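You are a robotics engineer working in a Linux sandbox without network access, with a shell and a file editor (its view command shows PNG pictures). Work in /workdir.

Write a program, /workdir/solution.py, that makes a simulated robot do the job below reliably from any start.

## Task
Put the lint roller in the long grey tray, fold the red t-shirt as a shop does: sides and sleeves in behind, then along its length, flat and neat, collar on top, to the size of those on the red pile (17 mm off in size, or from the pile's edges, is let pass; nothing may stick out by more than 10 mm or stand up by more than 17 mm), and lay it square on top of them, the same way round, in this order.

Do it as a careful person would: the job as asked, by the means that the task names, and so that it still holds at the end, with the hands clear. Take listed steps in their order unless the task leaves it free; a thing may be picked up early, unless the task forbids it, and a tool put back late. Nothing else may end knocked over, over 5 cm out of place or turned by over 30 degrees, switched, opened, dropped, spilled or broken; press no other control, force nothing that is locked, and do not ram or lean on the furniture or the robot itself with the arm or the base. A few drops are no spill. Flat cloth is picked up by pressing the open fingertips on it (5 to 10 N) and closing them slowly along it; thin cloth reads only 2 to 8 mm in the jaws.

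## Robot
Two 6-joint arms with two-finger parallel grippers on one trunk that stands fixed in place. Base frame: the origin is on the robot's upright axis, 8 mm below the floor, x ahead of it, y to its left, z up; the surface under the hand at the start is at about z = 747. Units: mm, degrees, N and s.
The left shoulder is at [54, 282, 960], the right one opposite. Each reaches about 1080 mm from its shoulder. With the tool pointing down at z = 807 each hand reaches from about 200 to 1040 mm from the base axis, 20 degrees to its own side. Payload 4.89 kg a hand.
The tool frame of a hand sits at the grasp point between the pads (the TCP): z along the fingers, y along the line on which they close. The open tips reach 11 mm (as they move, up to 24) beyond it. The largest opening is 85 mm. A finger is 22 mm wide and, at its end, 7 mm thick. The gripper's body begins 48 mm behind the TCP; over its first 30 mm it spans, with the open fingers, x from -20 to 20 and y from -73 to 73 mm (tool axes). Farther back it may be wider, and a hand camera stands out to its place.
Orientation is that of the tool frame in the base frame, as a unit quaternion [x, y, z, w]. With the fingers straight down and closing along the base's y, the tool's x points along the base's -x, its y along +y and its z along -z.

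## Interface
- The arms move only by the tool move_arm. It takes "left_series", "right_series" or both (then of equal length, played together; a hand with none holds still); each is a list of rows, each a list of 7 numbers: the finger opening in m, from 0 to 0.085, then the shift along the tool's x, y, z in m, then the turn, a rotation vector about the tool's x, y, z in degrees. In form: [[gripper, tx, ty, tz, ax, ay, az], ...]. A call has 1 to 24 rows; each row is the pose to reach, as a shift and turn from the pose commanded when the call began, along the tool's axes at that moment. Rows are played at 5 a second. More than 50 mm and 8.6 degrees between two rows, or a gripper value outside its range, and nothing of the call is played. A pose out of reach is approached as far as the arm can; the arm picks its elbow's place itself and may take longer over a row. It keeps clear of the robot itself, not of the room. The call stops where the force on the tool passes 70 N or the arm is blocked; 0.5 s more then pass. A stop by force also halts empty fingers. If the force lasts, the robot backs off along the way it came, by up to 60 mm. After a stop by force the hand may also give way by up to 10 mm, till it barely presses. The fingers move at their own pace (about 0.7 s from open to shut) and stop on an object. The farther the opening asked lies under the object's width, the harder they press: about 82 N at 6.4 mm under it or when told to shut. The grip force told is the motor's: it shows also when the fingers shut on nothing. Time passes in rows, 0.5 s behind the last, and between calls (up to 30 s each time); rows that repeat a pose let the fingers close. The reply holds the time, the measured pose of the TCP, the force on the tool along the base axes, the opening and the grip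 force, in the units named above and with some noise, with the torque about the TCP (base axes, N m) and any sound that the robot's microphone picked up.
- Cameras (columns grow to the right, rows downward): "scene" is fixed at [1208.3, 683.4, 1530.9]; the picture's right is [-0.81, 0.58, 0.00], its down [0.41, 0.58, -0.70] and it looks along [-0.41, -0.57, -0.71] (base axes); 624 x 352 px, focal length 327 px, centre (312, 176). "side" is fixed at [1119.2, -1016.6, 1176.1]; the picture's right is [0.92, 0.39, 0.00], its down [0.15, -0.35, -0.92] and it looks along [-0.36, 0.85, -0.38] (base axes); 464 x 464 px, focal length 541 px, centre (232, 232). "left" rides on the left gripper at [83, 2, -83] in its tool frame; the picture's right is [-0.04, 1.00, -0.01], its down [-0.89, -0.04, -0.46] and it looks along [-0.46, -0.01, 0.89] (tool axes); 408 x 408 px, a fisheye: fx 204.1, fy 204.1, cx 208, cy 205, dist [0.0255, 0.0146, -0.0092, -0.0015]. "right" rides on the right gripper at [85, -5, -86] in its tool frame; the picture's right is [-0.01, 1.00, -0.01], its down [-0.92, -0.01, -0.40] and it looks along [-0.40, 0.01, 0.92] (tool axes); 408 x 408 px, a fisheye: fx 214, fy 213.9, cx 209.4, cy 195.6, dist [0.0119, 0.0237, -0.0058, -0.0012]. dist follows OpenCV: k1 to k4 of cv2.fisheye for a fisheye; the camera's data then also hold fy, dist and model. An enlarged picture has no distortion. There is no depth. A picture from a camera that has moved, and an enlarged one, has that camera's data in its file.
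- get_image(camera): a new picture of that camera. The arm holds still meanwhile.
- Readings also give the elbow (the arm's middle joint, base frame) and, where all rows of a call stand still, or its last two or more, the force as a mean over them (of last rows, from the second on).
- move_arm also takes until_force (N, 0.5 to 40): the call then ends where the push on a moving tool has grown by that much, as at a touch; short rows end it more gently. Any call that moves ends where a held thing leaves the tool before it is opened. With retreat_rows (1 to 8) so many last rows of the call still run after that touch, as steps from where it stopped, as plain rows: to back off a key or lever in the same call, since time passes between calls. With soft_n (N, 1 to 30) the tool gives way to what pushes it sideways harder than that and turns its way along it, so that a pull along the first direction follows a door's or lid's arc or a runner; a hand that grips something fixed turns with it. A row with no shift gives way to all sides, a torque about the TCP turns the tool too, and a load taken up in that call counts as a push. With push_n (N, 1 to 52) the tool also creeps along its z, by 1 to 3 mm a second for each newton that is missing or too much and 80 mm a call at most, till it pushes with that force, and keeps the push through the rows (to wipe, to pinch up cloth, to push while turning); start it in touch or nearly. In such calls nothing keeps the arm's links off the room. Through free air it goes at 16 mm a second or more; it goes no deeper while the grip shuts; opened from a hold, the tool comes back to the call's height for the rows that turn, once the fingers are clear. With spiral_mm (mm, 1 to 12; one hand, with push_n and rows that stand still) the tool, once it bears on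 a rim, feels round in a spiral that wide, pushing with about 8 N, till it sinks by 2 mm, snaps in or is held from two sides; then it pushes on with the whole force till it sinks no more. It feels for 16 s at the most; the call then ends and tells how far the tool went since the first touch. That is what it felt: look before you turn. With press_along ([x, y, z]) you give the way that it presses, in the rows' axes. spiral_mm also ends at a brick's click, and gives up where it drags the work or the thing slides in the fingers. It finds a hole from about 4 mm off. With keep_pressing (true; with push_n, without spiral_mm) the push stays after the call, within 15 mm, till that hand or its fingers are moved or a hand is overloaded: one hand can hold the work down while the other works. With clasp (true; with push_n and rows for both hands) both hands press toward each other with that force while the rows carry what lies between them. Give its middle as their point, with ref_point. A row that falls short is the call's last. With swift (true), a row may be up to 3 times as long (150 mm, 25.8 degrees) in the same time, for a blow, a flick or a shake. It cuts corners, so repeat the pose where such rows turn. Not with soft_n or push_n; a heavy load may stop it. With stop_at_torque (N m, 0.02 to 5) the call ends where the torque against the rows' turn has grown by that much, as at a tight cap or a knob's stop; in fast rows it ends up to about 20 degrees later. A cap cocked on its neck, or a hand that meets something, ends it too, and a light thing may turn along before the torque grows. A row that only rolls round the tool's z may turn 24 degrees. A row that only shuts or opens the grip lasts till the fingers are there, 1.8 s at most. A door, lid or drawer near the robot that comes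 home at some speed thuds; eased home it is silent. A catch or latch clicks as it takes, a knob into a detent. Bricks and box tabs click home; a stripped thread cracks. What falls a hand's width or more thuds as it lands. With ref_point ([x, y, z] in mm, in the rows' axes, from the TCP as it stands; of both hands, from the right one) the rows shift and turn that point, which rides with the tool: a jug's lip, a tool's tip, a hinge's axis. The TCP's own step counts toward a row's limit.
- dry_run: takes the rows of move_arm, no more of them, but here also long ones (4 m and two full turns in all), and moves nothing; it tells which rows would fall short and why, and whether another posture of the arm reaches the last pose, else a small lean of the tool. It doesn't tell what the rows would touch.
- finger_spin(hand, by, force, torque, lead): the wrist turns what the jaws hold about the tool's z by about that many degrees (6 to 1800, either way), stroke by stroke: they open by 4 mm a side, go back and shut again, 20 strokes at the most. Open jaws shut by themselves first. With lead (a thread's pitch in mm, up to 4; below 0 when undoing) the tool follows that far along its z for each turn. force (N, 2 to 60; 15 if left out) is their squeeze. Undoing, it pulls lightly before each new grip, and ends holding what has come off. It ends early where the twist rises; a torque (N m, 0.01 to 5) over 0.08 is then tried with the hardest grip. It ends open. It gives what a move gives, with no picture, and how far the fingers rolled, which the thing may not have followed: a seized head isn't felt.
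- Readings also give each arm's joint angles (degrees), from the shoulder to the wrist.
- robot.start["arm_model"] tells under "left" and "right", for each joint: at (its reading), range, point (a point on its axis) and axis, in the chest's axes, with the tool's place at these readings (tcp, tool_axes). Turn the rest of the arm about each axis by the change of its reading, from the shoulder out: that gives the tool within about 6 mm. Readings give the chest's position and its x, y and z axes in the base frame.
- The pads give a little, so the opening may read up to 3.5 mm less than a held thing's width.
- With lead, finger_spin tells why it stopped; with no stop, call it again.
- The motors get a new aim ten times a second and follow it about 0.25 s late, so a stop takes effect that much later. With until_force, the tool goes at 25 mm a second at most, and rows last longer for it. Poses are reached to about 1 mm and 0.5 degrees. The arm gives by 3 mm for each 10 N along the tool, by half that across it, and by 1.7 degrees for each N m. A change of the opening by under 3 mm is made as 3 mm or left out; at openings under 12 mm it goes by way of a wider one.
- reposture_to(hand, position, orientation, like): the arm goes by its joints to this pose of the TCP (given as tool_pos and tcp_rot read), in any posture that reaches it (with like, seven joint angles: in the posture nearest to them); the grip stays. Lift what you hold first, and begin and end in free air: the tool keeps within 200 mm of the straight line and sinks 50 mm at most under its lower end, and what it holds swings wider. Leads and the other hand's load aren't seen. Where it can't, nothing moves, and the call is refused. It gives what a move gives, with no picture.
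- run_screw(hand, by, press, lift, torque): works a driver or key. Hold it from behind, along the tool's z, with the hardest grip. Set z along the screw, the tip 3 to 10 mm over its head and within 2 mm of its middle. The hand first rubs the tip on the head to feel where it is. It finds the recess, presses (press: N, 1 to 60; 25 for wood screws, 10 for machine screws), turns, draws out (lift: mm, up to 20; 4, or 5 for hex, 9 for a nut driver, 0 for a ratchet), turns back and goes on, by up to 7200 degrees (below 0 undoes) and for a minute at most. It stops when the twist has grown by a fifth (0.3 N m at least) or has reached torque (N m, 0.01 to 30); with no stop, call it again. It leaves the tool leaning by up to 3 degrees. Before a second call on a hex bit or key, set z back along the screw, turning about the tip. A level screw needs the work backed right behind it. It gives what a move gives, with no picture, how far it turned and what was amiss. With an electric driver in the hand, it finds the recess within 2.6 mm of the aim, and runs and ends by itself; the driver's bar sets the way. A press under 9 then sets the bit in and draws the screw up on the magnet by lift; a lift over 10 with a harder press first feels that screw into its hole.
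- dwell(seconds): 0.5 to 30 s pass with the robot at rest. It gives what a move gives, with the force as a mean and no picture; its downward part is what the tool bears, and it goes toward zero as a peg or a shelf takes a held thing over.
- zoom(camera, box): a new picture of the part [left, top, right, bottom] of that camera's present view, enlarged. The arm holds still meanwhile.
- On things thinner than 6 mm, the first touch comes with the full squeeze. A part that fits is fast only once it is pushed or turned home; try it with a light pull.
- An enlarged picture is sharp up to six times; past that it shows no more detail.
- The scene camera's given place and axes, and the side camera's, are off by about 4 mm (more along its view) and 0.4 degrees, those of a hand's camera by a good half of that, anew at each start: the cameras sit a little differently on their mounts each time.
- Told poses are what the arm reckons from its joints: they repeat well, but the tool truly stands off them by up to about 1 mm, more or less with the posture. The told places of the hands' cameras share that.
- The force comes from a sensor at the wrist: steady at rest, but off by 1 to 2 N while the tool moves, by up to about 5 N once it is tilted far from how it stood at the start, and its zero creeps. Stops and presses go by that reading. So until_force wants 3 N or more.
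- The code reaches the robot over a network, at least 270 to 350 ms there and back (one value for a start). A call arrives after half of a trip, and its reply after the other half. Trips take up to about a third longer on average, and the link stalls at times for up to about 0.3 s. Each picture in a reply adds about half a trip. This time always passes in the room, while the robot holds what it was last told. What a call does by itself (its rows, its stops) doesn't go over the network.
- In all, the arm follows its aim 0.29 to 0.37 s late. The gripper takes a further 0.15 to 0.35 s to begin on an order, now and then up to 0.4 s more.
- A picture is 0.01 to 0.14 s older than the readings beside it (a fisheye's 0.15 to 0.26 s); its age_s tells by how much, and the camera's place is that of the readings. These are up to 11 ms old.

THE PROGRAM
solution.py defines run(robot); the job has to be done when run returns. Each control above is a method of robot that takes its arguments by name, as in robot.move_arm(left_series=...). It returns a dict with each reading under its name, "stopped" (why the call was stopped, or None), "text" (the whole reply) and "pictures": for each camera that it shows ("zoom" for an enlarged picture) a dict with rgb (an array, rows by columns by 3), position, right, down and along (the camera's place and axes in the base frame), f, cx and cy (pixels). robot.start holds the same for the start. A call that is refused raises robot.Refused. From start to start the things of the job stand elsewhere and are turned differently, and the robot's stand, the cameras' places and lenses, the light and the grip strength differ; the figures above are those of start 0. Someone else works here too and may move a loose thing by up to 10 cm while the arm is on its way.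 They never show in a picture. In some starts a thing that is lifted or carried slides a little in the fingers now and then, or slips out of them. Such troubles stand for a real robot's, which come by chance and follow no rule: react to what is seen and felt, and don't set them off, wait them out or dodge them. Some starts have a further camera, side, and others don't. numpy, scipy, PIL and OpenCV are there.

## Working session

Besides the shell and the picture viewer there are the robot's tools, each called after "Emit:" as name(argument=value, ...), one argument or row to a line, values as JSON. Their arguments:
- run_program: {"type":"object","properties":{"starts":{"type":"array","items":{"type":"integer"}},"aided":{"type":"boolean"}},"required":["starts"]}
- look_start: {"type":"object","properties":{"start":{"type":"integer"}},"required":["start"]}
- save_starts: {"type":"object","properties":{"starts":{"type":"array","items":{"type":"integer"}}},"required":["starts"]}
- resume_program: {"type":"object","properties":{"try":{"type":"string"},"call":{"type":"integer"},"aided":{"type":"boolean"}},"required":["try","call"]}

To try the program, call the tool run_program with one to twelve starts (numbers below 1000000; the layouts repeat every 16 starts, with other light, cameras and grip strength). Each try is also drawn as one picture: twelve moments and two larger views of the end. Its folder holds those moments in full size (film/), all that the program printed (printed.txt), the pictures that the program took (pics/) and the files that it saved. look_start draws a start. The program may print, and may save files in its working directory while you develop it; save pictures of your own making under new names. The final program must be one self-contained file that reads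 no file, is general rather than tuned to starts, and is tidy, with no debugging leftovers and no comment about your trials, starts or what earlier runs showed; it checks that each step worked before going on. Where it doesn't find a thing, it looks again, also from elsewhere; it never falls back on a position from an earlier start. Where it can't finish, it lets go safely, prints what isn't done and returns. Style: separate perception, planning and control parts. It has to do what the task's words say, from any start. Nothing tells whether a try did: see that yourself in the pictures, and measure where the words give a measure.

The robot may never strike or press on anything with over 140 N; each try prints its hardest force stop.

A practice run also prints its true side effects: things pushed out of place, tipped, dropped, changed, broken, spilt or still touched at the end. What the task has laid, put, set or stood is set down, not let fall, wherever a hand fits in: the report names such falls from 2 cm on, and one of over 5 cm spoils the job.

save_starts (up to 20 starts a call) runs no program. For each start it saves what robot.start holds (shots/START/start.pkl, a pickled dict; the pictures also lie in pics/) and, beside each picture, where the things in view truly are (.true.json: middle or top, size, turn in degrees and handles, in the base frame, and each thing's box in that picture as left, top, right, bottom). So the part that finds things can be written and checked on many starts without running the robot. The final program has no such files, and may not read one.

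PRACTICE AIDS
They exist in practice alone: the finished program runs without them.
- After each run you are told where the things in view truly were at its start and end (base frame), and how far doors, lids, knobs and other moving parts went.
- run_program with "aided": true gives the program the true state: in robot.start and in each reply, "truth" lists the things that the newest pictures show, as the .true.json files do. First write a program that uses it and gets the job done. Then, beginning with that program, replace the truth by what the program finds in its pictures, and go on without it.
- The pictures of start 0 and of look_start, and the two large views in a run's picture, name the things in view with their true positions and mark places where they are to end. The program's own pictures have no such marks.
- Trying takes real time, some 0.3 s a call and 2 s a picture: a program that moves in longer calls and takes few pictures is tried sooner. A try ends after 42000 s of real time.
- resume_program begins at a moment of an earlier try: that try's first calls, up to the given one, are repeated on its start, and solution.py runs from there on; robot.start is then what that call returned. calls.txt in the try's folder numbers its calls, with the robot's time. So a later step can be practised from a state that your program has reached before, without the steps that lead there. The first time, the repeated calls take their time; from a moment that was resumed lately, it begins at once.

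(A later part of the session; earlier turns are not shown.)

```bash
cd /workdir; sed -n 1,480p dev/core.py
```

```text
"""Puts the lint roller in the tray, shop-folds the red t-shirt and lays it on the red pile.

Lengths are in mm, angles in degrees and forces in N, all in the robot's base frame.
"""
import itertools
from typing import NamedTuple

import cv2
import numpy as np
from scipy import ndimage
from scipy.spatial import cKDTree
from scipy.spatial.transform import Rotation, Slerp

SIDE = {'left': 1, 'right': -1}
OTHER = {'left': 'right', 'right': 'left'}
UP = np.array([0.0, 0.0, 1.0])


class Trouble(Exception):
    """A step did not work."""


class Slipped(Trouble):
    """What a hand held has left it."""


def wrap(angle):
    return (angle + 180) % 360 - 180


def heading(vector):
    return np.degrees(np.arctan2(vector[1], vector[0]))


class Frame(NamedTuple):
    """A place on a level surface: u runs along its yaw, v to the left of that."""
    x: float
    y: float
    z: float
    yaw: float = 0.0

    @property
    def u(self):
        return np.array([np.cos(np.radians(self.yaw)), np.sin(np.radians(self.yaw)), 0.0])

    @property
    def v(self):
        return np.cross(UP, self.u)

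    def at(self, u=0.0, v=0.0, height=0.0):
        return np.array(self[:3]) + np.multiply.outer(u, self.u) + np.multiply.outer(v, self.v) + height * UP

    def local(self, points):
        offsets = np.asarray(points)[..., :2] - self[:2]
        return offsets @ self.u[:2], offsets @ self.v[:2]

    def moved(self, u=0.0, v=0.0, turn=0.0):
        return Frame(*self.at(u, v), wrap(self.yaw + turn))

    def distance(self, other):
        return np.hypot(self.x - other[0], self.y - other[1])


# ----------------------------------------------------------------------------------------------
# Perception
# ----------------------------------------------------------------------------------------------

class Box(NamedTuple):
    """A thing's footprint about its middle; `whole` tells that all of it was seen."""
    frame: Frame
    length: float
    width: float
    whole: bool = True


class Folded(NamedTuple):
    """Folded cloth about its middle, u toward the collar, with its widths from end to end."""
    frame: Frame
    length: float
    widths: np.ndarray
    sticks_out: float
    whole: bool

    @property
    def width(self):
        return np.median(self.widths)


class Shirt(NamedTuple):
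    """The open shirt about its middle, and the points of its outline."""
    frame: Frame
    outline: np.ndarray
    whole: bool


# Left half of the shirt's cut, as (u, v) from the middle of the hem round to the middle of the neck.
CUT = np.array([(0, 0), (0, 166), (263, 167), (250, 205), (339, 262), (402, 160), (437, 70), (450, 54),
                (441, 38), (436, 0)], float)
CUT_MIDDLE = 233
HANDLE_SHARE = 0.54     # of the lint roller's length


def project(camera, points):
    """Pixels at which a camera sees points; far outside the picture where it cannot see them."""
    rays = np.asarray(points, float) - camera['position']
    x, y, z = rays @ camera['right'], rays @ camera['down'], rays @ camera['along']
    if camera.get('model') == 'fisheye':
        radius = np.hypot(x, y) + 1e-9
        angle = np.arctan2(radius, z)
        bent = angle * np.polyval([*camera['dist'][::-1], 1], angle ** 2)
        scale = np.where(angle * camera['f'] < 0.53 * len(camera['rgb']), bent / radius, 1e3)
    else:
        scale = np.where(z > 1, 1 / np.maximum(z, 1), 1e3)
    return np.stack([camera['cx'] + camera['f'] * x * scale,
                     camera['cy'] + camera.get('fy', camera['f']) * y * scale], -1)


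class TopView:
    """A picture redrawn on a level plane, with the table's colour taken as white."""

    def __init__(self, camera, frame, half_length, half_width, step=1.0):
        self.frame, self.step = frame, step
        u, v = np.meshgrid(np.arange(-half_length, half_length, step),
                           np.arange(-half_width, half_width, step), indexing='ij')
        places = frame.at(u, v)
        self.xy = places[..., :2]
        pixels = project(camera, places).astype(np.float32) - 0.5
        self.seen = ((pixels >= 0) & (pixels <= np.array(camera['rgb'].shape[1::-1]) - 1)).all(-1)
        rgb = cv2.remap(camera['rgb'].astype(np.float32), pixels, None, cv2.INTER_LINEAR,
                        borderMode=cv2.BORDER_REPLICATE)
        rgb = cv2.GaussianBlur(rgb, (0, 0), 1.0)
        colours = rgb[self.seen] if self.seen.any() else rgb[0]
        paleness = colours.min(-1)
        white = np.median(colours[paleness >= np.percentile(paleness, 65)], 0)
        self.r, self.g, self.b = np.moveaxis(rgb / np.maximum(white, 1), -1, 0)
        self.light = (self.r + self.g + self.b) / 3
        self.redness = (self.r - self.g) / (self.r + self.g + 0.06)
        self.blueness = (self.b - self.r) / (self.b + self.r + 0.06)

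    @property
    def red(self):
        return self.seen & (self.redness > 0.24) & (self.r - self.g > 1.6 * (self.g - self.b))

    @property
    def blue(self):
        return self.seen & (self.blueness > 0.2) & (self.b > 0.3)

    @property
    def shade(self):
        """The logarithm of the brightness, where the picture shows no colour."""
        return np.where(self.seen & (abs(self.blueness) < 0.2), np.log(self.r + 0.05), np.nan)

    def blobs(self, mask, least_area, mend=0.0, trim=0.0):
        """The mask's patches, filled in, each with whether it lies wholly in view."""
        mask = mask.astype(np.uint8)
        for operation, size in ((cv2.MORPH_OPEN, trim), (cv2.MORPH_CLOSE, mend)):
            size = round(size / self.step) | 1
            mask = cv2.morphologyEx(mask, operation, cv2.getStructuringElement(cv2.MORPH_ELLIPSE, (size, size)))
        labels, _ = ndimage.label(ndimage.binary_fill_holes(mask))
        rim = ~ndimage.binary_erosion(self.seen, iterations=2)
        areas = np.bincount(labels.ravel())[1:] * self.step ** 2
        for label in np.flatnonzero(areas >= least_area) + 1:
            blob = labels == label
            yield blob, not (blob & rim).any()

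    def within(self, frame, half_length, half_width):
        u, v = frame.local(self.xy)
        return self.seen & (abs(u) < half_length) & (abs(v) < half_width)


def table_height(first, second, around):
    """The height at which two cameras agree on where the flat red cloth lies."""
    def mismatch(z):
        views = [TopView(camera, around._replace(z=z), 300, 330, 3.0) for camera in (first, second)]
        both = np.logical_and(*[view.seen & (view.r > 0.25) for view in views])
        return np.mean((views[0].red ^ views[1].red)[both])

    coarse = min(around.z + np.arange(-36, 37, 6.0), key=mismatch)
    return min(coarse + np.arange(-4, 4.1), key=mismatch) - 1


def roll_likeness(view, frame):
    """How much the stretch about `frame` looks like a pale roll, shaded on both sides."""
    near = view.within(frame, 28, 30)
    if near.sum() * view.step ** 2 < 2500:
        return 0.0
    v = frame.local(view.xy[near])[1]
    profile = ndimage.median(view.g[near], ((v + 30) // 5).astype(int), np.arange(12))
    pale = min(profile[4:8]) > 0.55
    return pale * np.sqrt(np.ptp(profile[:6]) * np.ptp(profile[6:]))


def find_roller(view):
    """The lint roller by its blue handle; u points from the handle to the roll."""
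    best, best_score = None, 0.0
    for blob, whole in view.blobs(view.blue, 900, mend=5, trim=7):
        points = view.xy[blob]
        axis = np.linalg.svd(points - points.mean(0), full_matrices=False)[2][0]
        handle = Frame(*points.mean(0), view.frame.z, heading(axis))
        u = handle.local(points)[0]
        length = np.ptp(u)
        width = len(points) * view.step ** 2 / length
        if not (50 < length < 155 and 14 < width < 45):
            continue
        for turn in (0, 180):
            middle = handle.moved((u.min() + u.max()) / 2, 0, turn).moved((length / HANDLE_SHARE - length) / 2)
            score = roll_likeness(view, middle.moved(56)) + 0.01
            if score > best_score:
                best = Box(middle, length / HANDLE_SHARE, width, whole and length > 85 and score > 0.05)
                best_score = score
    return best


def brightening(shade, axis, step):
    """How surely each pixel lies on a sharp edge that gets paler (1) or darker (-1) along an axis."""
    span = max(1, round(3 / step))
    change = np.nan_to_num(np.roll(shade, -span, axis) - np.roll(shade, span, axis))
    return np.sign(change) * change ** 2 / (change ** 2 + 0.1 ** 2)


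def facing_edges(shade, axis, step, distances, run):
    """For each pixel, the strength and distance of the best two straight edges about a dark middle there."""
    edges = ndimage.uniform_filter1d(brightening(shade, axis, step), round(run / step), 1 - axis)
    halves = np.arange(*np.round(np.array(distances) / 2 / step).astype(int))
    pairs = np.array([np.minimum(np.roll(edges, -half, axis), -np.roll(edges, half, axis)) for half in halves])
    return pairs.max(0).clip(0), 2 * step * halves[pairs.argmax(0)]


def find_tray(view):
    """The tray as a long grey rectangle with sharp edges; u points to the robot's right."""
    def best_at(turn, thinning):
        layers = np.dstack([view.shade, view.xy])[::thinning, ::thinning].astype(np.float32)
        size, step = int(np.hypot(*layers.shape[:2])), view.step * thinning
        middle = np.array(layers.shape[1::-1]) / 2
        matrix = cv2.getRotationMatrix2D(tuple(middle), turn, 1)
        matrix[:, 2] += size / 2 - middle
        layers = cv2.warpAffine(layers, matrix, (size, size), borderValue=(np.nan,) * 3)
        ends, lengths = facing_edges(layers[..., 0], 0, step, (220, 310), 70)
        sides, widths = facing_edges(layers[..., 0], 1, step, (80, 120), 220)
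        scores = ends * sides
        at = np.unravel_index(scores.argmax(), scores.shape)
        frame = Frame(*layers[at][1:].tolist(), view.frame.z, (view.frame.yaw - turn) % 180 - 180)
        return scores[at], turn, Box(frame, lengths[at], widths[at], scores[at] > 0.35)

    rough = max(best_at(turn, round(4 / view.step)) for turn in range(0, 180, 3))[1]
    score, _, tray = max(best_at(rough + turn, 1) for turn in range(-2, 3))
    return tray if score > 0.2 else None


def tray_lies_at(camera, tray):
    """Whether the end of the tray that lies behind the hand is still where it was."""
    view = TopView(camera, tray.frame.moved(-tray.length / 2), 80, 80)
    u, v = view.frame.local(view.xy)
    along, across = (brightening(view.shade, axis, view.step) for axis in (0, 1))
    end = -along[abs(u[:, 0]) < 14][:, abs(abs(v[0]) - tray.width / 2 + 13) < 6].mean(1).min()
    sides = [(side * across[abs(u[:, 0] - 35) < 22][:, abs(v[0] - side * tray.width / 2) < 11]).mean(0).max()
             for side in (1, -1)]
    return min(end, *sides) > 0.25


def find_folded(view, lengths, near):
    """The folded red cloth nearest to `near` whose length lies between `lengths`."""
    found = []
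    for blob, whole in view.blobs(view.red, 18000, mend=9, trim=3):
        points = view.xy[blob]
        frame = Frame(*points.mean(0), view.frame.z, (cv2.minAreaRect(points.astype(np.float32))[2] + 45) % 90 - 45)
        for _ in range(3):
            u, v = frame.local(points)
            first, last = np.percentile(u, [0.6, 99.95])
            stations = np.arange(first + 15, last - 40, 8.0)
            edges = np.array([(v[abs(u - at) < 3].min(), v[abs(u - at) < 3].max()) for at in stations])
            if len(stations) < 8:
                break
            slope, offset = np.polyfit(stations, edges.mean(1), 1)
            middle = (first + last) / 2
            frame = frame.moved(middle, offset + slope * middle, np.degrees(np.arctan(slope)))
        else:
            widths = np.ptp(edges, axis=1) + view.step
            sticks_out = abs(frame.local(points)[1]).max() - np.median(widths) / 2
            if lengths[0] < last - first < lengths[1] and 130 < np.median(widths) < 270:
                found.append(Folded(frame, last - first + 3, widths, sticks_out, whole))
    return min(found, key=lambda cloth: cloth.frame.distance(near), default=None)


def cut_outline(side):
    """Points along one half of the shirt's cut."""
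    run = np.r_[0, np.cumsum(np.linalg.norm(np.diff(CUT, axis=0), axis=1))]
    steps = np.arange(0, run[-1], 4.0)
    return np.stack([np.interp(steps, run, CUT[:, 0]), side * np.interp(steps, run, CUT[:, 1])], 1)


def fit_cut(cut, outline, frame, slacks=(30, 15, 8, 4)):
    """Lays points of the cut on an outline; gives the hem's frame and by how much each point misses."""
    tree = cKDTree(outline)
    for slack in np.repeat(slacks, 8):
        misses, nearest = tree.query(frame.at(*cut.T)[:, :2])
        weights = 1 / (1 + (misses / slack) ** 2) ** 2
        source, target = cut @ [1, 1j], outline[nearest] @ [1, 1j]
        source_mean, target_mean = np.average(source, weights=weights), np.average(target, weights=weights)
        turn = np.angle(np.sum(weights * np.conj(source - source_mean) * (target - target_mean)))
        origin = target_mean - np.exp(1j * turn) * source_mean
        frame = Frame(origin.real, origin.imag, frame.z, np.degrees(turn))
    return frame, tree.query(frame.at(*cut.T)[:, :2])[0]


def find_shirt(view):
    """The open shirt, as the largest red patch with the shirt's cut fitted to it."""
    blob, whole = max(view.blobs(view.red, 85000, mend=5), key=lambda found: found[0].sum(), default=(None, None))
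    if blob is None:
        return None
    outline = view.xy[blob & ~ndimage.binary_erosion(blob)]
    cut = np.vstack([cut_outline(side) for side in (1, -1)])
    fits = [fit_cut(cut, outline, Frame(*view.xy[blob].mean(0), view.frame.z, yaw).moved(-CUT_MIDDLE))
            for yaw in range(-180, 180, 20)]
    hem, misses = max(fits, key=lambda fit: np.mean(fit[1] < 5))
    return Shirt(hem.moved(CUT_MIDDLE), outline, np.mean(misses < 10) > (0.4 if whole else 0.7))


# ----------------------------------------------------------------------------------------------
# Planning
# ----------------------------------------------------------------------------------------------

class Pose(NamedTuple):
    """Where a hand's TCP is, how the tool is turned and how far its fingers are open."""
    tcp: np.ndarray
    rot: Rotation
    grip: float

    def shifted(self, by, grip=None):
        return Pose(self.tcp + by, self.rot, self.grip if grip is None else grip)


ARM_BASE = {hand: np.array([60.0, 420.0 * side, 960.0]) for hand, side in SIDE.items()}
WRIST_BEHIND, WRIST_ASIDE, WRIST_LINK, FULL_STRETCH = 242, 134, 100, 806
OPEN = 85.0
CAMERA_OFFSET = 82      # the hand's camera sits this far beside and behind the TCP
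ROLL_BALANCE = 0.14     # the roller balances this share of its length from its middle, on the roll
CARRY_HEIGHT = 47       # of the roller's underside
PILE_CLEARANCE = 215    # from the pile's edge to the middle of the folding place
WRIST_CLEARANCE = 265   # between the wrists while one hand works behind the other

# Side folds. For the hem and the shoulder: the pinch on the shirt as (u, v), then the way of the
# fingertips as (across the finished strip, height, tilt), out to lay the lower flap and back to
# lay the body on it with the other flap turned under.
HEM_SWEEP = ((25, 92),
             ((205, 370, 0), (145, 345, 0), (45, 290, 0), (-55, 225, 0), (-105, 185, 0)),
             ((-80, 160, 0), (-50, 135, 3), (-14, 100, 10), (14, 64, 20), (45, 47, 25), (65, 29, 28), (76, 10, 30)))
SHOULDER_SWEEP = ((412, 86),
                  ((198, 370, 0), (138, 345, 0), (38, 290, 0), (-62, 225, 0), (-112, 185, 0)),
                  ((-98, 158, 0), (-75, 137, 3), (-25, 112, 8), (18, 80, 15), (47, 55, 22), (64, 31, 26), (74, 10, 28)))
UPTURNED_HEM = 30       # the hem's pinch moves up by this much where the hem lies turned over

# Length fold: the pinches on the strip as (u, v), and the way of the fingertips as (u, height, tilt).
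WAIST_PINCH = (205, 58)
FOLD_UP = ((235, 45, 0), (300, 130, 8), (355, 197, 15), (380, 205, 15))
FOLD_DOWN = ((305, 192, 15), (240, 165, 15), (175, 105, 15), (143, 48, 22), (130, 15, 30))
WAIST_LEAN = 10

# Carrying the folded shirt by its fold: the bite as (into the fold, tilt, opening), then the way of the
# fingertips as (u, height, tilt), up from the middle of the shirt and down to the middle of the pile.
FOLD_BITE = (22, 40, 50)
CARRY_UP = ((-80, 50, 40), (-45, 110, 45), (10, 170, 55), (40, 215, 65))
CARRY_DOWN = ((100, 235, 65), (95, 203, 65), (68, 186, 65), (15, 160, 60), (-45, 103, 50), (-75, 48, 42), (-88, 15, 38))


def tip_reach(grip):
    """How far the fingertips stand beyond the TCP at an opening."""
    return np.sqrt(57.15 ** 2 - (grip / 2 - 6) ** 2) - 33.15


def pointing_down(yaw):
    """Fingers down and closing across the heading `yaw`, the camera behind them."""
    return Rotation.from_euler('z', yaw, degrees=True) * Rotation.from_quat([0, 1, 0, 0])


def leaned(rot, toward, angle):
    """The tool with its fingers swung toward a level direction."""
    return Rotation.from_rotvec(np.cross(toward, UP) * angle, degrees=True) * rot


def tips_at(point, rot, grip=0.0):
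    """The pose that has the shut fingertips at a point."""
    return Pose(point - rot.apply([0, 0, tip_reach(0)]), rot, grip)


def tip_depth(rot, grip):
    """How far the lowest corner of the fingertips lies under the TCP."""
    x, y, z = rot.as_matrix()[2]
    return abs(x) * 10 + abs(y) * (grip / 2 + 6) - z * tip_reach(grip)


def resting_at(point, rot, grip):
    """The pose that has the open fingers about a point, their lowest corner at its height."""
    return Pose(np.array([*tips_at(point, rot).tcp[:2], point[2] + tip_depth(rot, grip)]), rot, grip)


def wrist_of(pose):
    return pose.tcp - pose.rot.apply([0, 0, WRIST_BEHIND])


def reaches(hand, pose):
    wrist = wrist_of(pose) - ARM_BASE[hand]
    aside = np.degrees(np.arcsin(min(1, WRIST_ASIDE / np.hypot(*wrist[:2]))))
    plane = Frame(0, 0, 0, heading(wrist) + SIDE[hand] * aside)
    link = np.cross(pose.rot.apply([0, 0, 1]), plane.v)
    forearm_end = wrist - WRIST_LINK * link / np.linalg.norm(link)
    return np.hypot(forearm_end @ plane.u, forearm_end[2]) < FULL_STRETCH


def leaning_to_reach(hand, point, rot, toward, most=40):
    """Shut fingertips at a point, leaning toward a direction as little as the arm's length allows."""
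    for angle in range(0, most + 1, 2):
        pose = tips_at(point, leaned(rot, toward, angle))
        if reaches(hand, pose):
            return pose
    raise Trouble(f'the {hand} hand cannot reach {np.round(point)}')


def within_reach(hand, pose):
    """A pose, drawn toward the arm's base as far as it must be to be reached."""
    homeward = Frame(0, 0, 0, heading(ARM_BASE[hand] - pose.tcp)).u
    while not reaches(hand, pose):
        pose = pose.shifted(5 * homeward)
    return pose


def viewpoint(hand, frame, height):
    """The hand with its camera at a height over a place, or as near to there as it reaches."""
    return within_reach(hand, Pose(frame.at(CAMERA_OFFSET, 0, height - CAMERA_OFFSET), pointing_down(frame.yaw), OPEN))


def parked(hand, table):
    return Pose(np.array([470.0, 540.0 * SIDE[hand], table + 290]), pointing_down(0), OPEN)


def roll_pose(hand, hold, height, grip=0.0):
    """The fingers on both sides of a roll that lies along `hold`, leaning across it if they must."""
    point = hold.at(height=height)
    outward = hold.v * np.copysign(1, (point - ARM_BASE[hand]) @ hold.v)
    return leaning_to_reach(hand, point, pointing_down(hold.yaw), outward, 20)._replace(grip=grip)


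def can_take(hand, hold, height=70):
    try:
        return bool(roll_pose(hand, hold, height))
    except Trouble:
        return False


def lies_in(roller, tray):
    u, v = tray.frame.local([roller.frame.at(end * roller.length / 2) for end in (-1, 1)])
    return abs(u).max() < tray.length / 2 and abs(v).max() < tray.width / 2 - 12


def relay_place(shirt, hand, ahead):
    """Where `hand` lays the roller for the other one: on the bare table beside the shirt's body."""
    place = shirt.frame.moved(120 - CUT_MIDDLE + ahead, 225 * SIDE[hand])
    while not can_take(OTHER[hand], place.moved(15, 15 * SIDE[hand])):
        place = place._replace(y=place.y - 5 * SIDE[hand])
    return place


def pinch_points(shirt):
    """The side of the shirt that lies flat, and the two places to pinch on its fold line with their u."""
    hem = shirt.frame.moved(-CUT_MIDDLE)
    fits = {side: fit_cut(cut_outline(side), shirt.outline, hem, (15, 8, 4)) for side in (1, -1)}
    disorder = {side: np.mean(np.clip(misses - 3, 0, 10)) for side, (_, misses) in fits.items()}
    side = 1 if disorder[1] < disorder[-1] + 0.1 else -1
    hem, cut = fits[side][0], cut_outline(side)
    corner = fit_cut(cut[(cut[:, 0] < 200) & (abs(cut[:, 1]) > 105)], shirt.outline, hem, (10, 4))[0]
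    sleeve = fit_cut(cut[cut[:, 0] > 160], shirt.outline, hem, (6, 4))[0]
    hem_upturned = cKDTree(shirt.outline).query(corner.at(0, 60 * side)[:2])[0] > 9
    (hem_u, hem_v), (shoulder_u, shoulder_v) = HEM_SWEEP[0], SHOULDER_SWEEP[0]
    return side, [(Frame(*part.at(u, side * v), hem.yaw), u) for part, u, v in
                  ((corner, hem_u + UPTURNED_HEM * hem_upturned, hem_v), (sleeve, shoulder_u, shoulder_v))]


def sweep(hand, pinch, u, ways, strip, side, lean):
    """One hand's pinch, lift, way out and way back for the side folds."""
    def pose(frame, along, across, height, tilt):
```

```bash
cd /workdir; sed -n 480,940p dev/core.py
```

```text
    def pose(frame, along, across, height, tilt):
        rot = leaned(leaned(pointing_down(frame.yaw), frame.u, lean), -side * frame.v, tilt)
        return leaning_to_reach(hand, frame.at(along, side * across, height), rot, -SIDE[hand] * frame.v,
                                20 if height > 120 else 0)

    start = resting_at(pinch.at(), pose(pinch, 0, 0, 55, 0).rot, 30)
    lift = [pose(pinch, 0, -5, 40, 0), pose(pinch, 0, -20, 150, 0), pose(strip, u, 75, 310, 0)]
    out, back = ([pose(strip, u, *step) for step in way] for way in ways)
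    return start, lift + out[:1], out[1:], back


def side_fold_plans(shirt, pile):
    """Frames for the strip, each with the hands' sweeps; first those in which the hands lean the least."""
    side, pinches = pinch_points(shirt)
    hem = shirt.frame.moved(-CUT_MIDDLE)
    least_y = pile.frame.y + pile.width / 2 + PILE_CLEARANCE
    strips = [hem.moved(abs(turn), shift, turn) for shift in range(-120, 181, 20) for turn in (-7, 0, 7)]
    strips = sorted((strip for strip in strips if strip.at(200)[1] > least_y),
                    key=lambda strip: abs(strip.at(200)[1] - 20) + 4 * abs(strip.yaw - pile.frame.yaw))
    for leans in ((0, 26), (12, 26), (12, 30), (18, 34), (22, 38), (26, 42)):
        for strip, far in itertools.product(strips[:16], SIDE):
            try:
                plans = {hand: sweep(hand, *pinch, ways[1:], strip, side, lean) for hand, pinch, ways, lean
                         in zip((OTHER[far], far), pinches, (HEM_SWEEP, SHOULDER_SWEEP), leans)}
            except Trouble:
                continue
            if np.linalg.norm(wrist_of(plans['left'][0]) - wrist_of(plans['right'][0])) > WRIST_CLEARANCE:
                yield strip, plans


def abreast(hand, frame, lean, tilt):
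    """The tool closing along a frame, its camera outward and its fingers swung inward and ahead."""
    side = SIDE[hand]
    return leaned(leaned(pointing_down(frame.yaw - 90 * side), -side * frame.v, lean), frame.u, tilt)


def way_abreast(hand, frame, lean, steps):
    return [leaning_to_reach(hand, frame.at(u, SIDE[hand] * WAIST_PINCH[1], height),
                             abreast(hand, frame, lean, tilt), frame.u, min(40, 80 - tilt))
            for u, height, tilt in steps]


def plan_length_fold(strip):
    """Each hand's pinch at the strip's waist, and its ways up and down."""
    hem = strip.frame.moved(-strip.length / 2)
    return {hand: (resting_at(hem.at(WAIST_PINCH[0], side * WAIST_PINCH[1], 1), abreast(hand, hem, WAIST_LEAN, 0), 50),
                   *(way_abreast(hand, hem, WAIST_LEAN, steps) for steps in (FOLD_UP, FOLD_DOWN)))
            for hand, side in SIDE.items()}


def plan_landing(pile):
    """The hands' inward lean and their ways down to the pile, begun as far ahead as both reach."""
    for farthest, lean in itertools.product(range(CARRY_DOWN[0][0], 0, -10), (20, 28, 36)):
        steps = [(min(u, farthest - 4 * number), *rest) for number, (u, *rest) in enumerate(CARRY_DOWN)]
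        try:
            return lean, {hand: way_abreast(hand, pile, lean, steps) for hand in SIDE}
        except Trouble:
            continue
    raise Trouble('the pile lies out of reach')


def plan_carry(packet, pile):
    """Each hand's bite on the fold of the folded shirt, and its ways up, over and down."""
    lean, landing = plan_landing(pile.frame)
    depth, tilt, opening = FOLD_BITE
    top = (CARRY_UP[-1][0], pile.frame.z - packet.frame.z + CARRY_DOWN[0][1], CARRY_UP[-1][2])
    return {hand: (resting_at(packet.frame.at(depth - packet.length / 2, side * WAIST_PINCH[1], 0.5),
                              abreast(hand, packet.frame, lean, tilt), opening),
                   way_abreast(hand, packet.frame, lean, (*CARRY_UP, top)), landing[hand][:1], landing[hand][1:])
            for hand, side in SIDE.items()}


def stage(plans, index):
    return {hand: plan[index] for hand, plan in plans.items()}


# ----------------------------------------------------------------------------------------------
# Control
# ----------------------------------------------------------------------------------------------

class Arms:
    """Moves the hands through poses in the base frame, and keeps their latest readings."""
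    ROWS_PER_SECOND, MOST_ROWS, TURN_RATE = 5, 23, 39.0

    def __init__(self, robot):
        self.robot = robot
        self.reading = robot.start
        self.grip = {hand: min(OPEN, self.gap(hand)) for hand in SIDE}

    def pose(self, hand):
        return Pose(np.array(self.reading[f'{hand}_tool_pos'], float),
                    Rotation.from_quat(self.reading[f'{hand}_tcp_rot']), self.grip[hand])

    def gap(self, hand):
        return self.reading[f'{hand}_finger_gap']

    def push(self, hand):
        return self.reading[f'{hand}_ft_force'][2]

    def series(self, rows):
        """Each hand's poses as shifts and turns from where it is."""
        series = {}
        for hand, poses in rows.items():
            tcp, rot, _ = self.pose(hand)
            series[f'{hand}_series'] = [[pose.grip / 1000, *(rot.inv().apply(pose.tcp - tcp) / 1000).tolist(),
                                         *(rot.inv() * pose.rot).as_rotvec(degrees=True).tolist()] for pose in poses]
        return series

    def could_follow(self, ways):
        return 'short' not in self.robot.dry_run(**self.series(ways))['text']

    def play(self, rows, **options):
        """Plays each hand's poses as rows; tells whether a touch that was asked for ended them."""
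        count = len(next(iter(rows.values())))
        for part in np.array_split(np.arange(count), -(-count // self.MOST_ROWS)):
            poses = {hand: rows[hand][max(0, part[0] - 1):part[-1] + 1] for hand in rows}
            self.reading = self.robot.move_arm(**self.series(poses), **options)
            self.grip.update({hand: poses[hand][-1].grip for hand in poses})
            stopped = self.reading['stopped']
            if stopped and 'until_force' in options:
                return True
            if stopped:
                raise Trouble(f'the arm was stopped: {stopped}')
            if any(np.linalg.norm(self.pose(hand).tcp - poses[hand][-1].tcp) > 15 for hand in poses):
                raise Trouble('a hand fell short of its way')
        return False

    def follow(self, ways, speed=225.0, **options):
        """Moves the hands together, at an even pace, through equally many poses each."""
        ways = {hand: [self.pose(hand), *way] for hand, way in ways.items()}
        legs = np.max([[max(np.linalg.norm(b.tcp - a.tcp) / speed,
                            np.degrees((a.rot.inv() * b.rot).magnitude()) / self.TURN_RATE, 1e-3)
                        for a, b in zip(way, way[1:])] for way in ways.values()], 0)
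        times = np.r_[0, np.cumsum(legs)]
        ticks = np.linspace(0, times[-1], int(np.ceil(times[-1] * self.ROWS_PER_SECOND)) + 1)[1:]
        rows = {}
        for hand, way in ways.items():
            tcps = np.stack([np.interp(ticks, times, axis) for axis in np.array([pose.tcp for pose in way]).T], 1)
            rots = Slerp(times, Rotation.concatenate([pose.rot for pose in way]))(ticks)
            rows[hand] = [Pose(tcps[i], rots[i], way[leg].grip) for i, leg in enumerate(np.searchsorted(times, ticks))]
        return self.play(rows, **options)

    def travel(self, goals, clear):
        """Takes empty hands to their goals, keeping the TCP above the height `clear` on the way."""
        def raised(hand, pose):
            return within_reach(hand, pose.shifted((clear - pose.tcp[2]) * UP)) if pose.tcp[2] < clear else pose

        ways = {}
        for hand, goal in goals.items():
            start, end = raised(hand, self.pose(hand)), raised(hand, goal)
            turns = [(pose.rot * pointing_down(0).inv()).as_rotvec() for pose in (start, end)]
            halfway = Pose((start.tcp + end.tcp) / 2, Rotation.from_rotvec(np.mean(turns, 0)) * pointing_down(0),
                           goal.grip)
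            ways[hand] = [start, halfway, end, goal]
        self.follow(ways)

    def feel_down(self, hand, depth):
        """Lowers a hand till it touches; gives its fingertips' height, or None if it met nothing."""
        touched = self.follow({hand: [self.pose(hand).shifted(-depth * UP)]}, 22, until_force=4)
        tcp, rot, _ = self.pose(hand)
        return tcp[2] - tip_depth(rot, self.gap(hand)) if touched else None

    def set_grip(self, hand, grip):
        self.grip[hand] = grip
        self.reading = self.robot.move_arm(**{f'{hand}_series': [[grip / 1000, 0, 0, 0, 0, 0, 0]] * 2})

    def pinch(self, poses, press):
        """Presses the open fingertips on cloth and shuts them; gives the gaps that remain."""
        self.follow({hand: [pose.shifted(12 * UP)] for hand, pose in poses.items()})
        unloaded = {hand: self.push(hand) for hand in poses}
        poses = {hand: pose.shifted(-press * UP) for hand, pose in poses.items()}
        self.play({hand: [pose.shifted(up * UP) for up in (6.5, 2.5, 0.7, 0)] for hand, pose in poses.items()})
        for _ in range(3):
            missing = {hand: 5 - (self.push(hand) - unloaded[hand]) for hand in poses}
            if all(-5 < force < 2.5 for force in missing.values()):
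                break
            poses = {hand: pose.shifted(-0.3 * missing[hand] * UP) for hand, pose in poses.items()}
            self.play({hand: [pose] for hand, pose in poses.items()})
        self.play({hand: [self.pose(hand).shifted(up * UP, 0) for up in (0.5, 1.0, 1.5)] for hand in poses})
        return {hand: self.gap(hand) for hand in poses}

    def bite(self, poses, ahead):
        """Slides the lower fingers under a fold and shuts the hands; gives the gaps that remain."""
        self.follow({hand: [pose.shifted(12 * UP - 16 * ahead), pose.shifted(-16 * ahead), pose]
                     for hand, pose in poses.items()}, 60)
        self.play({hand: [pose.shifted(step * ahead, 0) for step in (0.5, 1.0, 1.5)] for hand, pose in poses.items()})
        return {hand: self.gap(hand) for hand in poses}

    def let_go(self, hands, opening):
        """Opens the fingers a little and draws them back along themselves."""
        self.play({hand: [self.pose(hand).shifted(self.pose(hand).rot.apply([0, 0, -back]), opening)
                          for back in (0.6, 1.2, 1.8, 2.4, 5, 15, 35, 60)] for hand in hands})


class Eyes:
    """Finds things with the cameras, moving the hands to where they see them well."""
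    WORK = Frame(770, 0, 747)
    STATIONS = ((690, 330), (600, 150), (720, 470), (520, 380))

    def __init__(self, robot, arms):
        self.robot, self.arms = robot, arms
        self.table = self.WORK.z

    def picture(self, camera):
        return self.robot.get_image(camera=camera)['pictures'][camera]

    def close_view(self, hand, frame, radius):
        """What the hand's camera shows about a place, enlarged where that adds detail."""
        camera = self.picture(hand)
        size = np.array(camera['rgb'].shape[1::-1])
        corners = project(camera, frame.at(radius * np.array([1, 1, -1, -1, 1, -1, 0, 0]),
                                           radius * np.array([1, -1, 1, -1, 0, 0, 1, -1])))
        low, high = np.clip(corners.min(0), 0, size), np.clip(corners.max(0), 0, size)
        if 20 < min(high - low) and max(high - low) < 0.65 * size[0]:
            camera = self.robot.zoom(camera=hand, box=[int(edge) for edge in (*low, *high)])['pictures']['zoom']
        return TopView(camera, frame, radius, radius)

    def move_over(self, places, height):
        """Brings the cameras of some hands over places; a hand without a place stands aside."""
        goals = {hand: viewpoint(hand, Frame(*places[hand][:2], self.table), height) if hand in places
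                 else parked(hand, self.table) for hand in SIDE}
        self.arms.travel(goals, self.table + 150)

    def survey(self, station):
        self.move_over({hand: (station[0], side * station[1]) for hand, side in SIDE.items()}, 440)
        return [self.picture(hand) for hand in SIDE]

    def spot(self, finder, level, cameras):
        """Roughly where a thing is on the whole table, or None."""
        found = [finder(TopView(camera, self.WORK._replace(z=self.table + level), 380, 690, 2.0)) for camera in cameras]
        ranked = [(not thing.whole, thing.frame.distance(camera['position']), thing.frame)
                  for thing, camera in zip(found, cameras) if thing]
        return min(ranked)[2] if ranked else None

    def hints(self, finder, level, last_seen):
        """Places to look for a thing at: where it was last, then where other views show it."""
        yield last_seen
        for station in self.STATIONS:
            yield self.spot(finder, level, self.survey(station))
        yield self.spot(finder, level, [self.picture('scene')])

    def locate(self, name, finder, last_seen, level, radius, height):
        """A thing measured from right above, its outline taken to lie `level` over the table."""
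        for place in self.hints(finder, level, last_seen):
            for _ in range(3 if place else 0):
                hand = 'left' if place.y > 0 else 'right'
                self.move_over({hand: (place.x - 0.14 * radius, place.y)}, height)
                thing = finder(self.close_view(hand, Frame(place.x, place.y, self.table + level), radius))
                if thing and thing.whole and thing.frame.distance(place) < 50:
                    return thing._replace(frame=thing.frame._replace(z=self.table))
                place = thing.frame if thing else self.spot(finder, level, [self.picture(hand)])
                if place is None:
                    break
        raise Trouble(f'the {name} was not found')


class Job:
    """The steps of the task, each checked before the next begins."""

    def __init__(self, robot):
        self.arms = Arms(robot)
        self.eyes = Eyes(robot, self.arms)
        self.seen = {}
        self.table_felt = False
        self.shirt = self.pile = self.strip = self.packet = None
        # For each thing: its finder, its outline's level, the radius to view and the camera's height.
        self.things = {
            'lint roller': (find_roller, 24, 170, 300),
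            'tray': (find_tray, 22, 185, 340),
            'shirt': (find_shirt, 3, 330, 440),
            'pile': (lambda view: find_folded(view, (180, 300), (640, -1000)), 52, 160, 390),
            'strip': (lambda view: find_folded(view, (370, 490), self.seen['strip']), 8, 290, 420),
            'folded shirt': (lambda view: find_folded(view, (170, 310), self.seen['folded shirt']), 20, 165, 340),
            'stack': (lambda view: find_folded(view, (170, 330), self.pile.frame), 76, 160, 400),
        }

    @property
    def table(self):
        return self.eyes.table

    def locate(self, name):
        finder, *view = self.things[name]
        thing = self.eyes.locate(name, finder, self.seen.get(name), *view)
        self.seen[name] = thing.frame
        return thing

    def look_around(self):
        cameras = self.eyes.survey(Eyes.STATIONS[0])
        self.eyes.table = table_height(*cameras, Eyes.WORK)
        for name in ('lint roller', 'tray', 'shirt', 'pile'):
            self.seen[name] = self.eyes.spot(*self.things[name][:2], cameras)
        self.shirt = self.locate('shirt')

    # The lint roller

    def stow_roller(self):
        """Puts the roller in the tray; where the tray's hand cannot reach it, the other one brings it nearer."""
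        tray, tray_stays = self.locate('tray'), False
        for _ in range(12):
            roller = self.locate('lint roller')
            if roller.frame.distance(tray.frame) < tray.length / 2 and lies_in(roller, self.locate('tray')):
                return
            tray_hand = 'left' if tray.frame.y > 0 else 'right'
            turn = 180 * (abs(wrap(roller.frame.yaw - 10 * SIDE[tray_hand])) > 90)
            hold = roller.frame.moved(ROLL_BALANCE * roller.length, 0, turn)
            ahead = -hold.local(roller.frame.at())[0]
            hand = tray_hand if can_take(tray_hand, hold) else OTHER[tray_hand]
            try:
                if not self.pick_roller(hand, roller, hold):
                    continue
                if hand != tray_hand:
                    self.lay_roller(hand, relay_place(self.shirt, hand, ahead))
                    continue
                if self.roller_to_tray(hand, hold, tray, ahead, tray_stays):
                    continue
            except Slipped:
                self.seen['lint roller'] = Frame(*self.arms.pose(hand).tcp)
                self.arms.set_grip(hand, 60)
            former, tray = tray, self.locate('tray')
            tray_stays = tray.frame.distance(former.frame) < 8
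        raise Trouble('the lint roller would not go into the tray')

    def pick_roller(self, hand, roller, hold):
        """Takes the roller where it balances and lifts it; tells whether the hand has it."""
        arms = self.arms
        arms.travel({hand: roll_pose(hand, hold, 70, OPEN), OTHER[hand]: parked(OTHER[hand], self.table)},
                    self.table + 94)
        again = find_roller(TopView(self.eyes.picture(hand), hold._replace(z=self.table + 26), 200, 200))
        if again is None:
            return False
        along, across = roller.frame.local(again.frame.at((HANDLE_SHARE - 1) * again.length / 2))
        if np.hypot(along + (1 - HANDLE_SHARE) * roller.length / 2, across) > 18:
            return False
        arms.follow({hand: [roll_pose(hand, hold, 52, 68)]}, 80)
        support = arms.feel_down(hand, 70)
        if support is not None and abs(support - self.table) < 9 and not self.table_felt:
            self.eyes.table, self.table_felt = support, True
        arms.follow({hand: [arms.pose(hand).shifted(9 * UP)]})
        arms.set_grip(hand, 0)
        held = 30 < arms.gap(hand) < 58
        if held:
            self.carry_roller(hand, [arms.pose(hand).shifted(CARRY_HEIGHT * UP)], 100)
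        else:
            arms.set_grip(hand, 68)
            arms.follow({hand: [arms.pose(hand).shifted(60 * UP)]})
        return held

    def carry_roller(self, hand, way, speed=180):
        try:
            self.arms.follow({hand: way}, speed)
        finally:
            if self.arms.gap(hand) < 10:
                raise Slipped('the lint roller slipped out')

    def lay_roller(self, hand, place):
        """Sets the held roller down at a place by touch, and lets go of it."""
        place = place._replace(z=self.table)
        self.carry_roller(hand, [roll_pose(hand, place, 5 + CARRY_HEIGHT)])
        for _ in range(2):
            touch = self.arms.feel_down(hand, CARRY_HEIGHT + 10)
            if touch is None or touch < self.table + 18:
                break
        self.arms.set_grip(hand, max(40, self.arms.gap(hand)) + 15)
        self.arms.follow({hand: [self.arms.pose(hand).shifted(60 * UP)]}, 150)
        self.seen['lint roller'] = place

    def roller_to_tray(self, hand, origin, tray, ahead, tray_stays):
        """Brings the roller in past the pile; takes it back to `origin` if the tray has been moved."""
        place = tray.frame.moved(ahead)._replace(z=self.table)
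        gate = Frame(min(place.x, 900), place.y - 280 * SIDE[hand], self.table, place.yaw)
        halfway = Frame(*(origin.at() + gate.at()) / 2)
        way = [within_reach(hand, tips_at(frame.at(height=5 + CARRY_HEIGHT), pointing_down(frame.yaw)))
               for frame in (halfway, gate) if (origin.y - gate.y) * SIDE[hand] < 0]
        self.carry_roller(hand, way + [roll_pose(hand, place, 5 + CARRY_HEIGHT)])
        rim = tray._replace(frame=tray.frame._replace(z=self.table + 22))
        arrived = tray_stays or tray_lies_at(self.eyes.picture(hand), rim)
        if way and not arrived:
            self.carry_roller(hand, way[::-1])
        self.lay_roller(hand, place if arrived else origin)
        return arrived

    # The shirt

    def take_cloth(self, poses, least_gap, press):
        """Pinches cloth with both hands, pressing deeper each time that one gets too little."""
        for attempt in range(3):
            self.arms.travel({hand: pose.shifted(50 * UP) for hand, pose in poses.items()}, self.table + 70)
            if min(self.arms.pinch(poses, press + attempt).values()) > least_gap:
                return
            self.arms.let_go(poses, next(iter(poses.values())).grip)
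        raise Trouble('the fingers did not get hold of the cloth')

    def carry_cloth(self, ways, speed):
        self.arms.follow(ways, speed)
        if min(self.arms.gap(hand) for hand in ways) < 0.8:
            raise Slipped('the cloth slipped out of the fingers')

    def fold_sides(self):
        """Lifts the shirt by one fold line and lays it down to and fro, so that both sides end behind."""
        self.pile = self.locate('pile')
        shirt = self.locate('shirt')
        options = side_fold_plans(shirt._replace(frame=shirt.frame._replace(z=self.table + 2)), self.pile)
        self.stand_clear()
        for place, plans in options:
            if self.arms.could_follow({hand: [plan[0], *itertools.chain(*plan[1:])] for hand, plan in plans.items()}):
                break
        else:
            raise Trouble('the shirt lies out of reach')
        self.take_cloth(stage(plans, 0), 1.5, 0.5)
        for index, speed in ((1, 220), (2, 150), (3, 110)):
            self.carry_cloth(stage(plans, index), speed)
        self.arms.let_go(SIDE, 22)
        self.seen['strip'] = place.moved(220)
        self.strip = self.locate('strip')

    def fold_length(self):
        """Lifts the strip by its waist and lays it down toward the robot, the hem's half underneath."""
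        plans = plan_length_fold(self.strip._replace(frame=self.strip.frame._replace(z=self.table + 2)))
        self.take_cloth(stage(plans, 0), 3, 1)
        for index, speed in ((1, 150), (2, 130)):
            self.carry_cloth(stage(plans, index), speed)
        self.arms.let_go(SIDE, 30)
        self.seen['folded shirt'] = self.strip.frame
        self.packet = self.locate('folded shirt')

    def measure_pile(self):
        pile = self.locate('pile')
        hand = 'left' if pile.frame.y > 0 else 'right'
        self.arms.travel({hand: tips_at(pile.frame.at(height=85), pointing_down(0), 40)}, self.table + 110)
        top = self.arms.feel_down(hand, 70)
        if top is None:
            raise Trouble('the top of the pile was not felt')
        self.pile = pile._replace(frame=pile.frame._replace(z=top))

    def stack(self):
        """Carries the folded shirt by both side edges and lays it on the pile."""
        self.measure_pile()
        self.eyes.move_over({}, 0)
        plans = plan_carry(self.packet, self.pile)
        self.take_cloth(stage(plans, 0), 4, 0)
        for index, speed in ((1, 120), (2, 200), (3, 70)):
            self.carry_cloth(stage(plans, index), speed)
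        self.arms.let_go(SIDE, 30)
        self.arms.travel({'left': parked('left', self.table)}, self.table + 170)
        self.seen['stack'] = self.pile.frame
        return self.locate('stack')

    def stand_clear(self):
        self.eyes.move_over({}, 0)


def run(robot):
    job = Job(robot)
    job.look_around()
    job.stow_roller()
    job.fold_sides()
    job.fold_length()
    job.stack()
    job.stand_clear()
```

```bash
cd /workdir; cat solution.py; cat dev/wrap.py; cat dev/st.py; cat dev/s.sh; cat dev/m.py
```

```text
import sys; sys.path.insert(0,'/workdir/dev')
from wrap import *
VAR={246:'A',249:'A',251:(26,50,45),252:(26,50,45),248:(26,50,45),240:(32,50,55),242:(32,50,55),244:(26,38,45),245:(26,38,45),247:(20,50,40),253:(34,54,45),254:(20,25,45)}
@guarded
def run(robot):
    N=start_no(); var=VAR[N]; log('VAR',var)
    j=Dev(robot); A=j.arms; j.look_around(); j.stow_roller(); log('table felt',j.table)
    j.measure_pile(); pile=j.pile; P=pile.frame
    j.fold_sides(); j.pile=pile
    if var=='A':
        core.WAIST_PINCH=(210,58); lean,landing=plan_landing(P); core.WAIST_LEAN=lean
        plans=plan_length_fold(j.strip._replace(frame=j.strip.frame._replace(z=j.table+2)))
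        j.take_cloth(stage(plans,0),3,1); j.carry_cloth(stage(plans,1),150)
        plans={h:(None,way_abreast(h,j.strip.frame,lean,[(110,297,65)]),landing[h][:1],landing[h][1:]) for h in SIDE}
    else:
        core.WAIST_PINCH=(197,58); core.FOLD_BITE=var
        j.fold_length(); K=j.packet.frame; j.stereo('k',K,'left' if K.y>0 else 'right')
        plans=plan_carry(j.packet,pile); st=stage(plans,0)
        j.stand_clear()
        A.travel({h:p.shifted(45*UP-20*K.u) for h,p in st.items()},j.table+80)
        log(' bite',A.bite(st,K.u),[A.push(h) for h in SIDE]); j.snap('bite',K.at(-50,0,20),150); j.rep('bite',K)
    j.carry_cloth(stage(plans,1),150); j.carry_cloth(stage(plans,2),180)
    j.snap('hang',P.at(60,0,110),220); j.rep('hang',P)
    j.carry_cloth(stage(plans,3),120); log(' gaps',[A.gap(h) for h in SIDE])
    j.snap('down',P.at(0,0,10),170); j.rep('down',P)
    A.let_go(SIDE,30); A.travel({'left':parked('left',j.table)},j.table+170)
    j.seen['stack']=P; j.locate('stack'); j.final('END'); j.stereo('p',P); j.snap('end',P.at(),150)
"""development harness: logs calls, truth and pictures"""
import os,time,pickle,traceback,numpy as np,cv2
import core
from core import *
T0=time.time()
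def log(*a):
    with open('log.txt','a') as f: print(*a,file=f)
def start_no(): return int(os.getcwd().split('start')[-1].split('_')[0])
def r(x,n=0): 
    x=np.round(np.array(x,float),n); return (x.astype(int) if n==0 else x).tolist()
class Proxy:
    def __init__(s,robot):
        s.robot=robot; s.start=robot.start; s.Refused=robot.Refused; s.truth={}; s.n=0; s.lastpic=None; s.note(robot.start)
    def note(s,rep):
        for t in sorted(rep.get('truth') or [],key=lambda t:t.get('centre',[0,0,0])[2]): s.truth[t['name']]=t
    def __getattr__(s,name):
        f=getattr(s.robot,name)
        def call(**kw):
            rep=f(**kw); s.note(rep); s.n+=1
            for k,c in (rep.get('pictures') or {}).items():
                s.lastpic=c; pickle.dump((c,dict(s.truth)),open(f'c{s.n:03d}_{kw.get("camera")}_{k}.pkl','wb'))
            if name=='move_arm':
                with open('moves.txt','a') as o:
                    print(s.n,f"[{rep['t']:.0f}] rt{time.time()-T0:.0f}",*[f"{h[0]}:{r(rep[h+'_tool_pos'],1)} g{rep[h+'_finger_gap']} F{rep[h+'_ft_force']}" for h in SIDE if h+'_series' in kw],rep['stopped'] or '',*[(k,rep[k]) for k in rep if 'short' in k or 'sound' in k or 'heard' in k],file=o)
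            return rep
        return call
def rect(c,frame,hl,hw,step=1.):
    u,v=np.meshgrid(np.arange(hl,-hl,-step),np.arange(hw,-hw,-step),indexing='ij')
    return cv2.remap(c['rgb'],project(c,frame.at(u,v)).astype(np.float32)-.5,None,cv2.INTER_CUBIC)[...,::-1]
class Dev(Job):
    def __init__(s,robot):
        s.p=Proxy(robot); Job.__init__(s,s.p); s.k=0
        pinch=s.arms.pinch
        def p2(*a,**k):
            g=pinch(*a,**k); log(' pinch',g); return g
        s.arms.pinch=p2
    def locate(s,name):
        t=Job.locate(s,name); s.k+=1
        tn={'tray':'long grey tray','shirt':'red t-shirt','pile':'folded red t-shirt','lint roller':'lint roller'}.get(name)
        tr=s.p.truth.get(tn)
        log(f"[{s.arms.reading['t']:.0f}] #{s.p.n} rt{time.time()-T0:.0f}",name,r(t.frame,1),*([r(t.length),r(t.width)] if name!='shirt' else []),*(['true',tr['centre'],tr.get('yaw')] if tr else []))
        if name in('strip','folded shirt','stack'):
            log('   widths',r(t.widths[::3]),'out',r(t.sticks_out)); s.rep(name,t.frame)
        if name not in('pile',): cv2.imwrite(f"t{s.k:02d}_{name.split()[0]}.png",rect(s.p.lastpic,Frame(t.frame.x,t.frame.y,s.table+s.things[name][1]),s.things[name][2]-20,min(s.things[name][2]-20,150 if name=='strip' else 999)))
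        return t
    def rep(s,tag,frame):
        t=s.p.truth.get('red t-shirt')
        if not t: return
        f=lambda q:r([*frame.local(q),q[2]-frame.z])
        log('  ',tag,'own',[f(q) for q in t['own_corners']],'neck',f(t['neck']),'mid',f(t['centre']),'top',r(t['top_z']-frame.z),'corn',[f(q)[:2] for q in t['corners']])
    def stereo(s,tag,P,hand='right'):
        cs=[]
        for v in (-40,40):
            s.arms.travel({hand:viewpoint(hand,P.moved(-10,v),300)},P.z+100)
            s.eyes.close_view(hand,P._replace(z=P.z+20),130); cs.append(s.p.lastpic)
        pickle.dump((cs,P),open(f'stereo_{tag}.pkl','wb'))
    def final(s,tag):
        t=s.p.truth['folded red t-shirt']; s.rep(tag,Frame(*t['centre'][:2],t['foot_top_z'][1],t['yaw']+90))
    def peek(s,tag,frame):
        s.p.get_image(camera='scene'); s.rep(tag,frame)
    def snap(s,name,p,rad=170,cams=('side','scene'),n=1):
        for cam in [c for c in cams if c in s.p.start['pictures']][:n]:
            c=s.p.start['pictures'][cam]; h,w=c['rgb'].shape[:2]
            u=project(c,p); k=rad*c['f']/np.linalg.norm(np.array(p)-c['position']); kv=k*h/w
            if w>h: k*=1.3;kv*=1.3
            k=min(k,w/2);kv=min(kv,h/2); u=np.clip(u,[k,kv],[w-k,h-kv])
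            q=s.p.zoom(camera=cam,box=[int(u[0]-k),int(u[1]-kv),int(u[0]+k),int(u[1]+kv)])
            cv2.imwrite(f'v_{name}_{cam}.png',q['pictures']['zoom']['rgb'][...,::-1])
def guarded(f):
    def run(robot):
        try: f(robot)
        except Exception: log(traceback.format_exc()); print('EXC')
    return run
import sys,glob,pickle,time,re; sys.path.insert(0,'/workdir/dev')
from wrap import *
from mont import mont
def relief(cs,P,hl=135,hw=120,hs=np.arange(-6,62,1.5)):
    u,v=np.meshgrid(np.arange(hl,-hl,-1.),np.arange(hw,-hw,-1.),indexing='ij')
    gs=[np.log(c['rgb'].astype(np.float32).sum(-1)+10) for c in cs]
    S=[]
    B=lambda x,s:cv2.GaussianBlur(x,(0,0),s)
    for h in hs:
        a,b=[cv2.remap(g,project(c,P.at(u,v,h)).astype(np.float32)-.5,None,cv2.INTER_LINEAR) for g,c in zip(gs,cs)]
        a,b=[B(x,.8)-B(x,2.5) for x in (a,b)]
        a,b=[x/np.sqrt(B(x*x,2)+1e-5) for x in (a,b)]
        S.append(B(a*b,5))
    S=ndimage.gaussian_filter1d(np.array(S),1,axis=0); H=hs[S.argmax(0)]; Q=S.max(0)
    H=ndimage.median_filter(H,7)
    pts=P.at(u,v); pts[...,2]+=H
    im=cv2.remap(cs[0]['rgb'],project(cs[0],pts).astype(np.float32)-.5,None,cv2.INTER_LINEAR)[...,::-1]
    return H,Q,im
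def show(f):
    cs,P=pickle.load(open(f,'rb')); H,Q,im=relief(cs,P)
    red=(im[...,2].astype(int)-im[...,1])>0.2*im[...,2]; red=ndimage.binary_fill_holes(red)
    ok=(Q>0.3)&red
    col=cv2.applyColorMap(np.uint8(np.clip(H/50,0,1)*255),cv2.COLORMAP_TURBO); col[~ok]=0
    for lv in (10,20,30,40):
        m=(H>lv)&ok; col[m&~ndimage.binary_erosion((H>lv))]=255 if lv>=30 else 90
    inn=ndimage.binary_erosion(ok,iterations=3)
    t='%s med%.0f p90 %.0f max%.0f'%(f.split('start')[-1].replace('stereo_','')[:-4],*np.percentile(H[inn],[50,90,99.7]))
    cv2.putText(col,t,(2,12),0,0.42,(255,255,255),1)
    return np.vstack([im,col])
if __name__=='__main__':
    ims=[show(f) for f in sys.argv[2:]]
    cv2.imwrite('dev/a.png',mont(ims,int(sys.argv[1])))
#!/bin/bash
# usage: s.sh batch pattern
for d in runs/$1_*; do echo "== ${d##*start}"; grep -E "$2" $d/log.txt | sed -E 's/^\[[0-9]+\] #[0-9]+ rt[0-9]+//; s/, /,/g; s/ corn.*//; s/ mid \[[^]]*\]//; s/^ +/ /' | cut -c1-${3:-200}; done
#!/usr/bin/env python3
# usage: m.py out ncols scale files...
import sys,cv2,numpy as np,os
sys.path.insert(0,'/workdir/dev')
from mont import mont
out,n,sc=sys.argv[1],int(sys.argv[2]),float(sys.argv[3])
ims=[]
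for f in sys.argv[4:]:
    i=cv2.imread(f)
    if i is None: continue
    i=cv2.resize(i,None,fx=sc,fy=sc,interpolation=cv2.INTER_AREA if sc<1 else cv2.INTER_CUBIC)
    p=f.split('/'); lab=(p[1].split('start')[-1]+':' if p[0]=='runs' else '')+os.path.basename(f)[:-4]
    cv2.putText(i,lab,(3,13),0,0.45,(0,0,0),3);cv2.putText(i,lab,(3,13),0,0.45,(0,255,0),1)
    ims.append(i)
o=mont(ims,n);cv2.imwrite(out,o);print(o.shape,len(ims))
```

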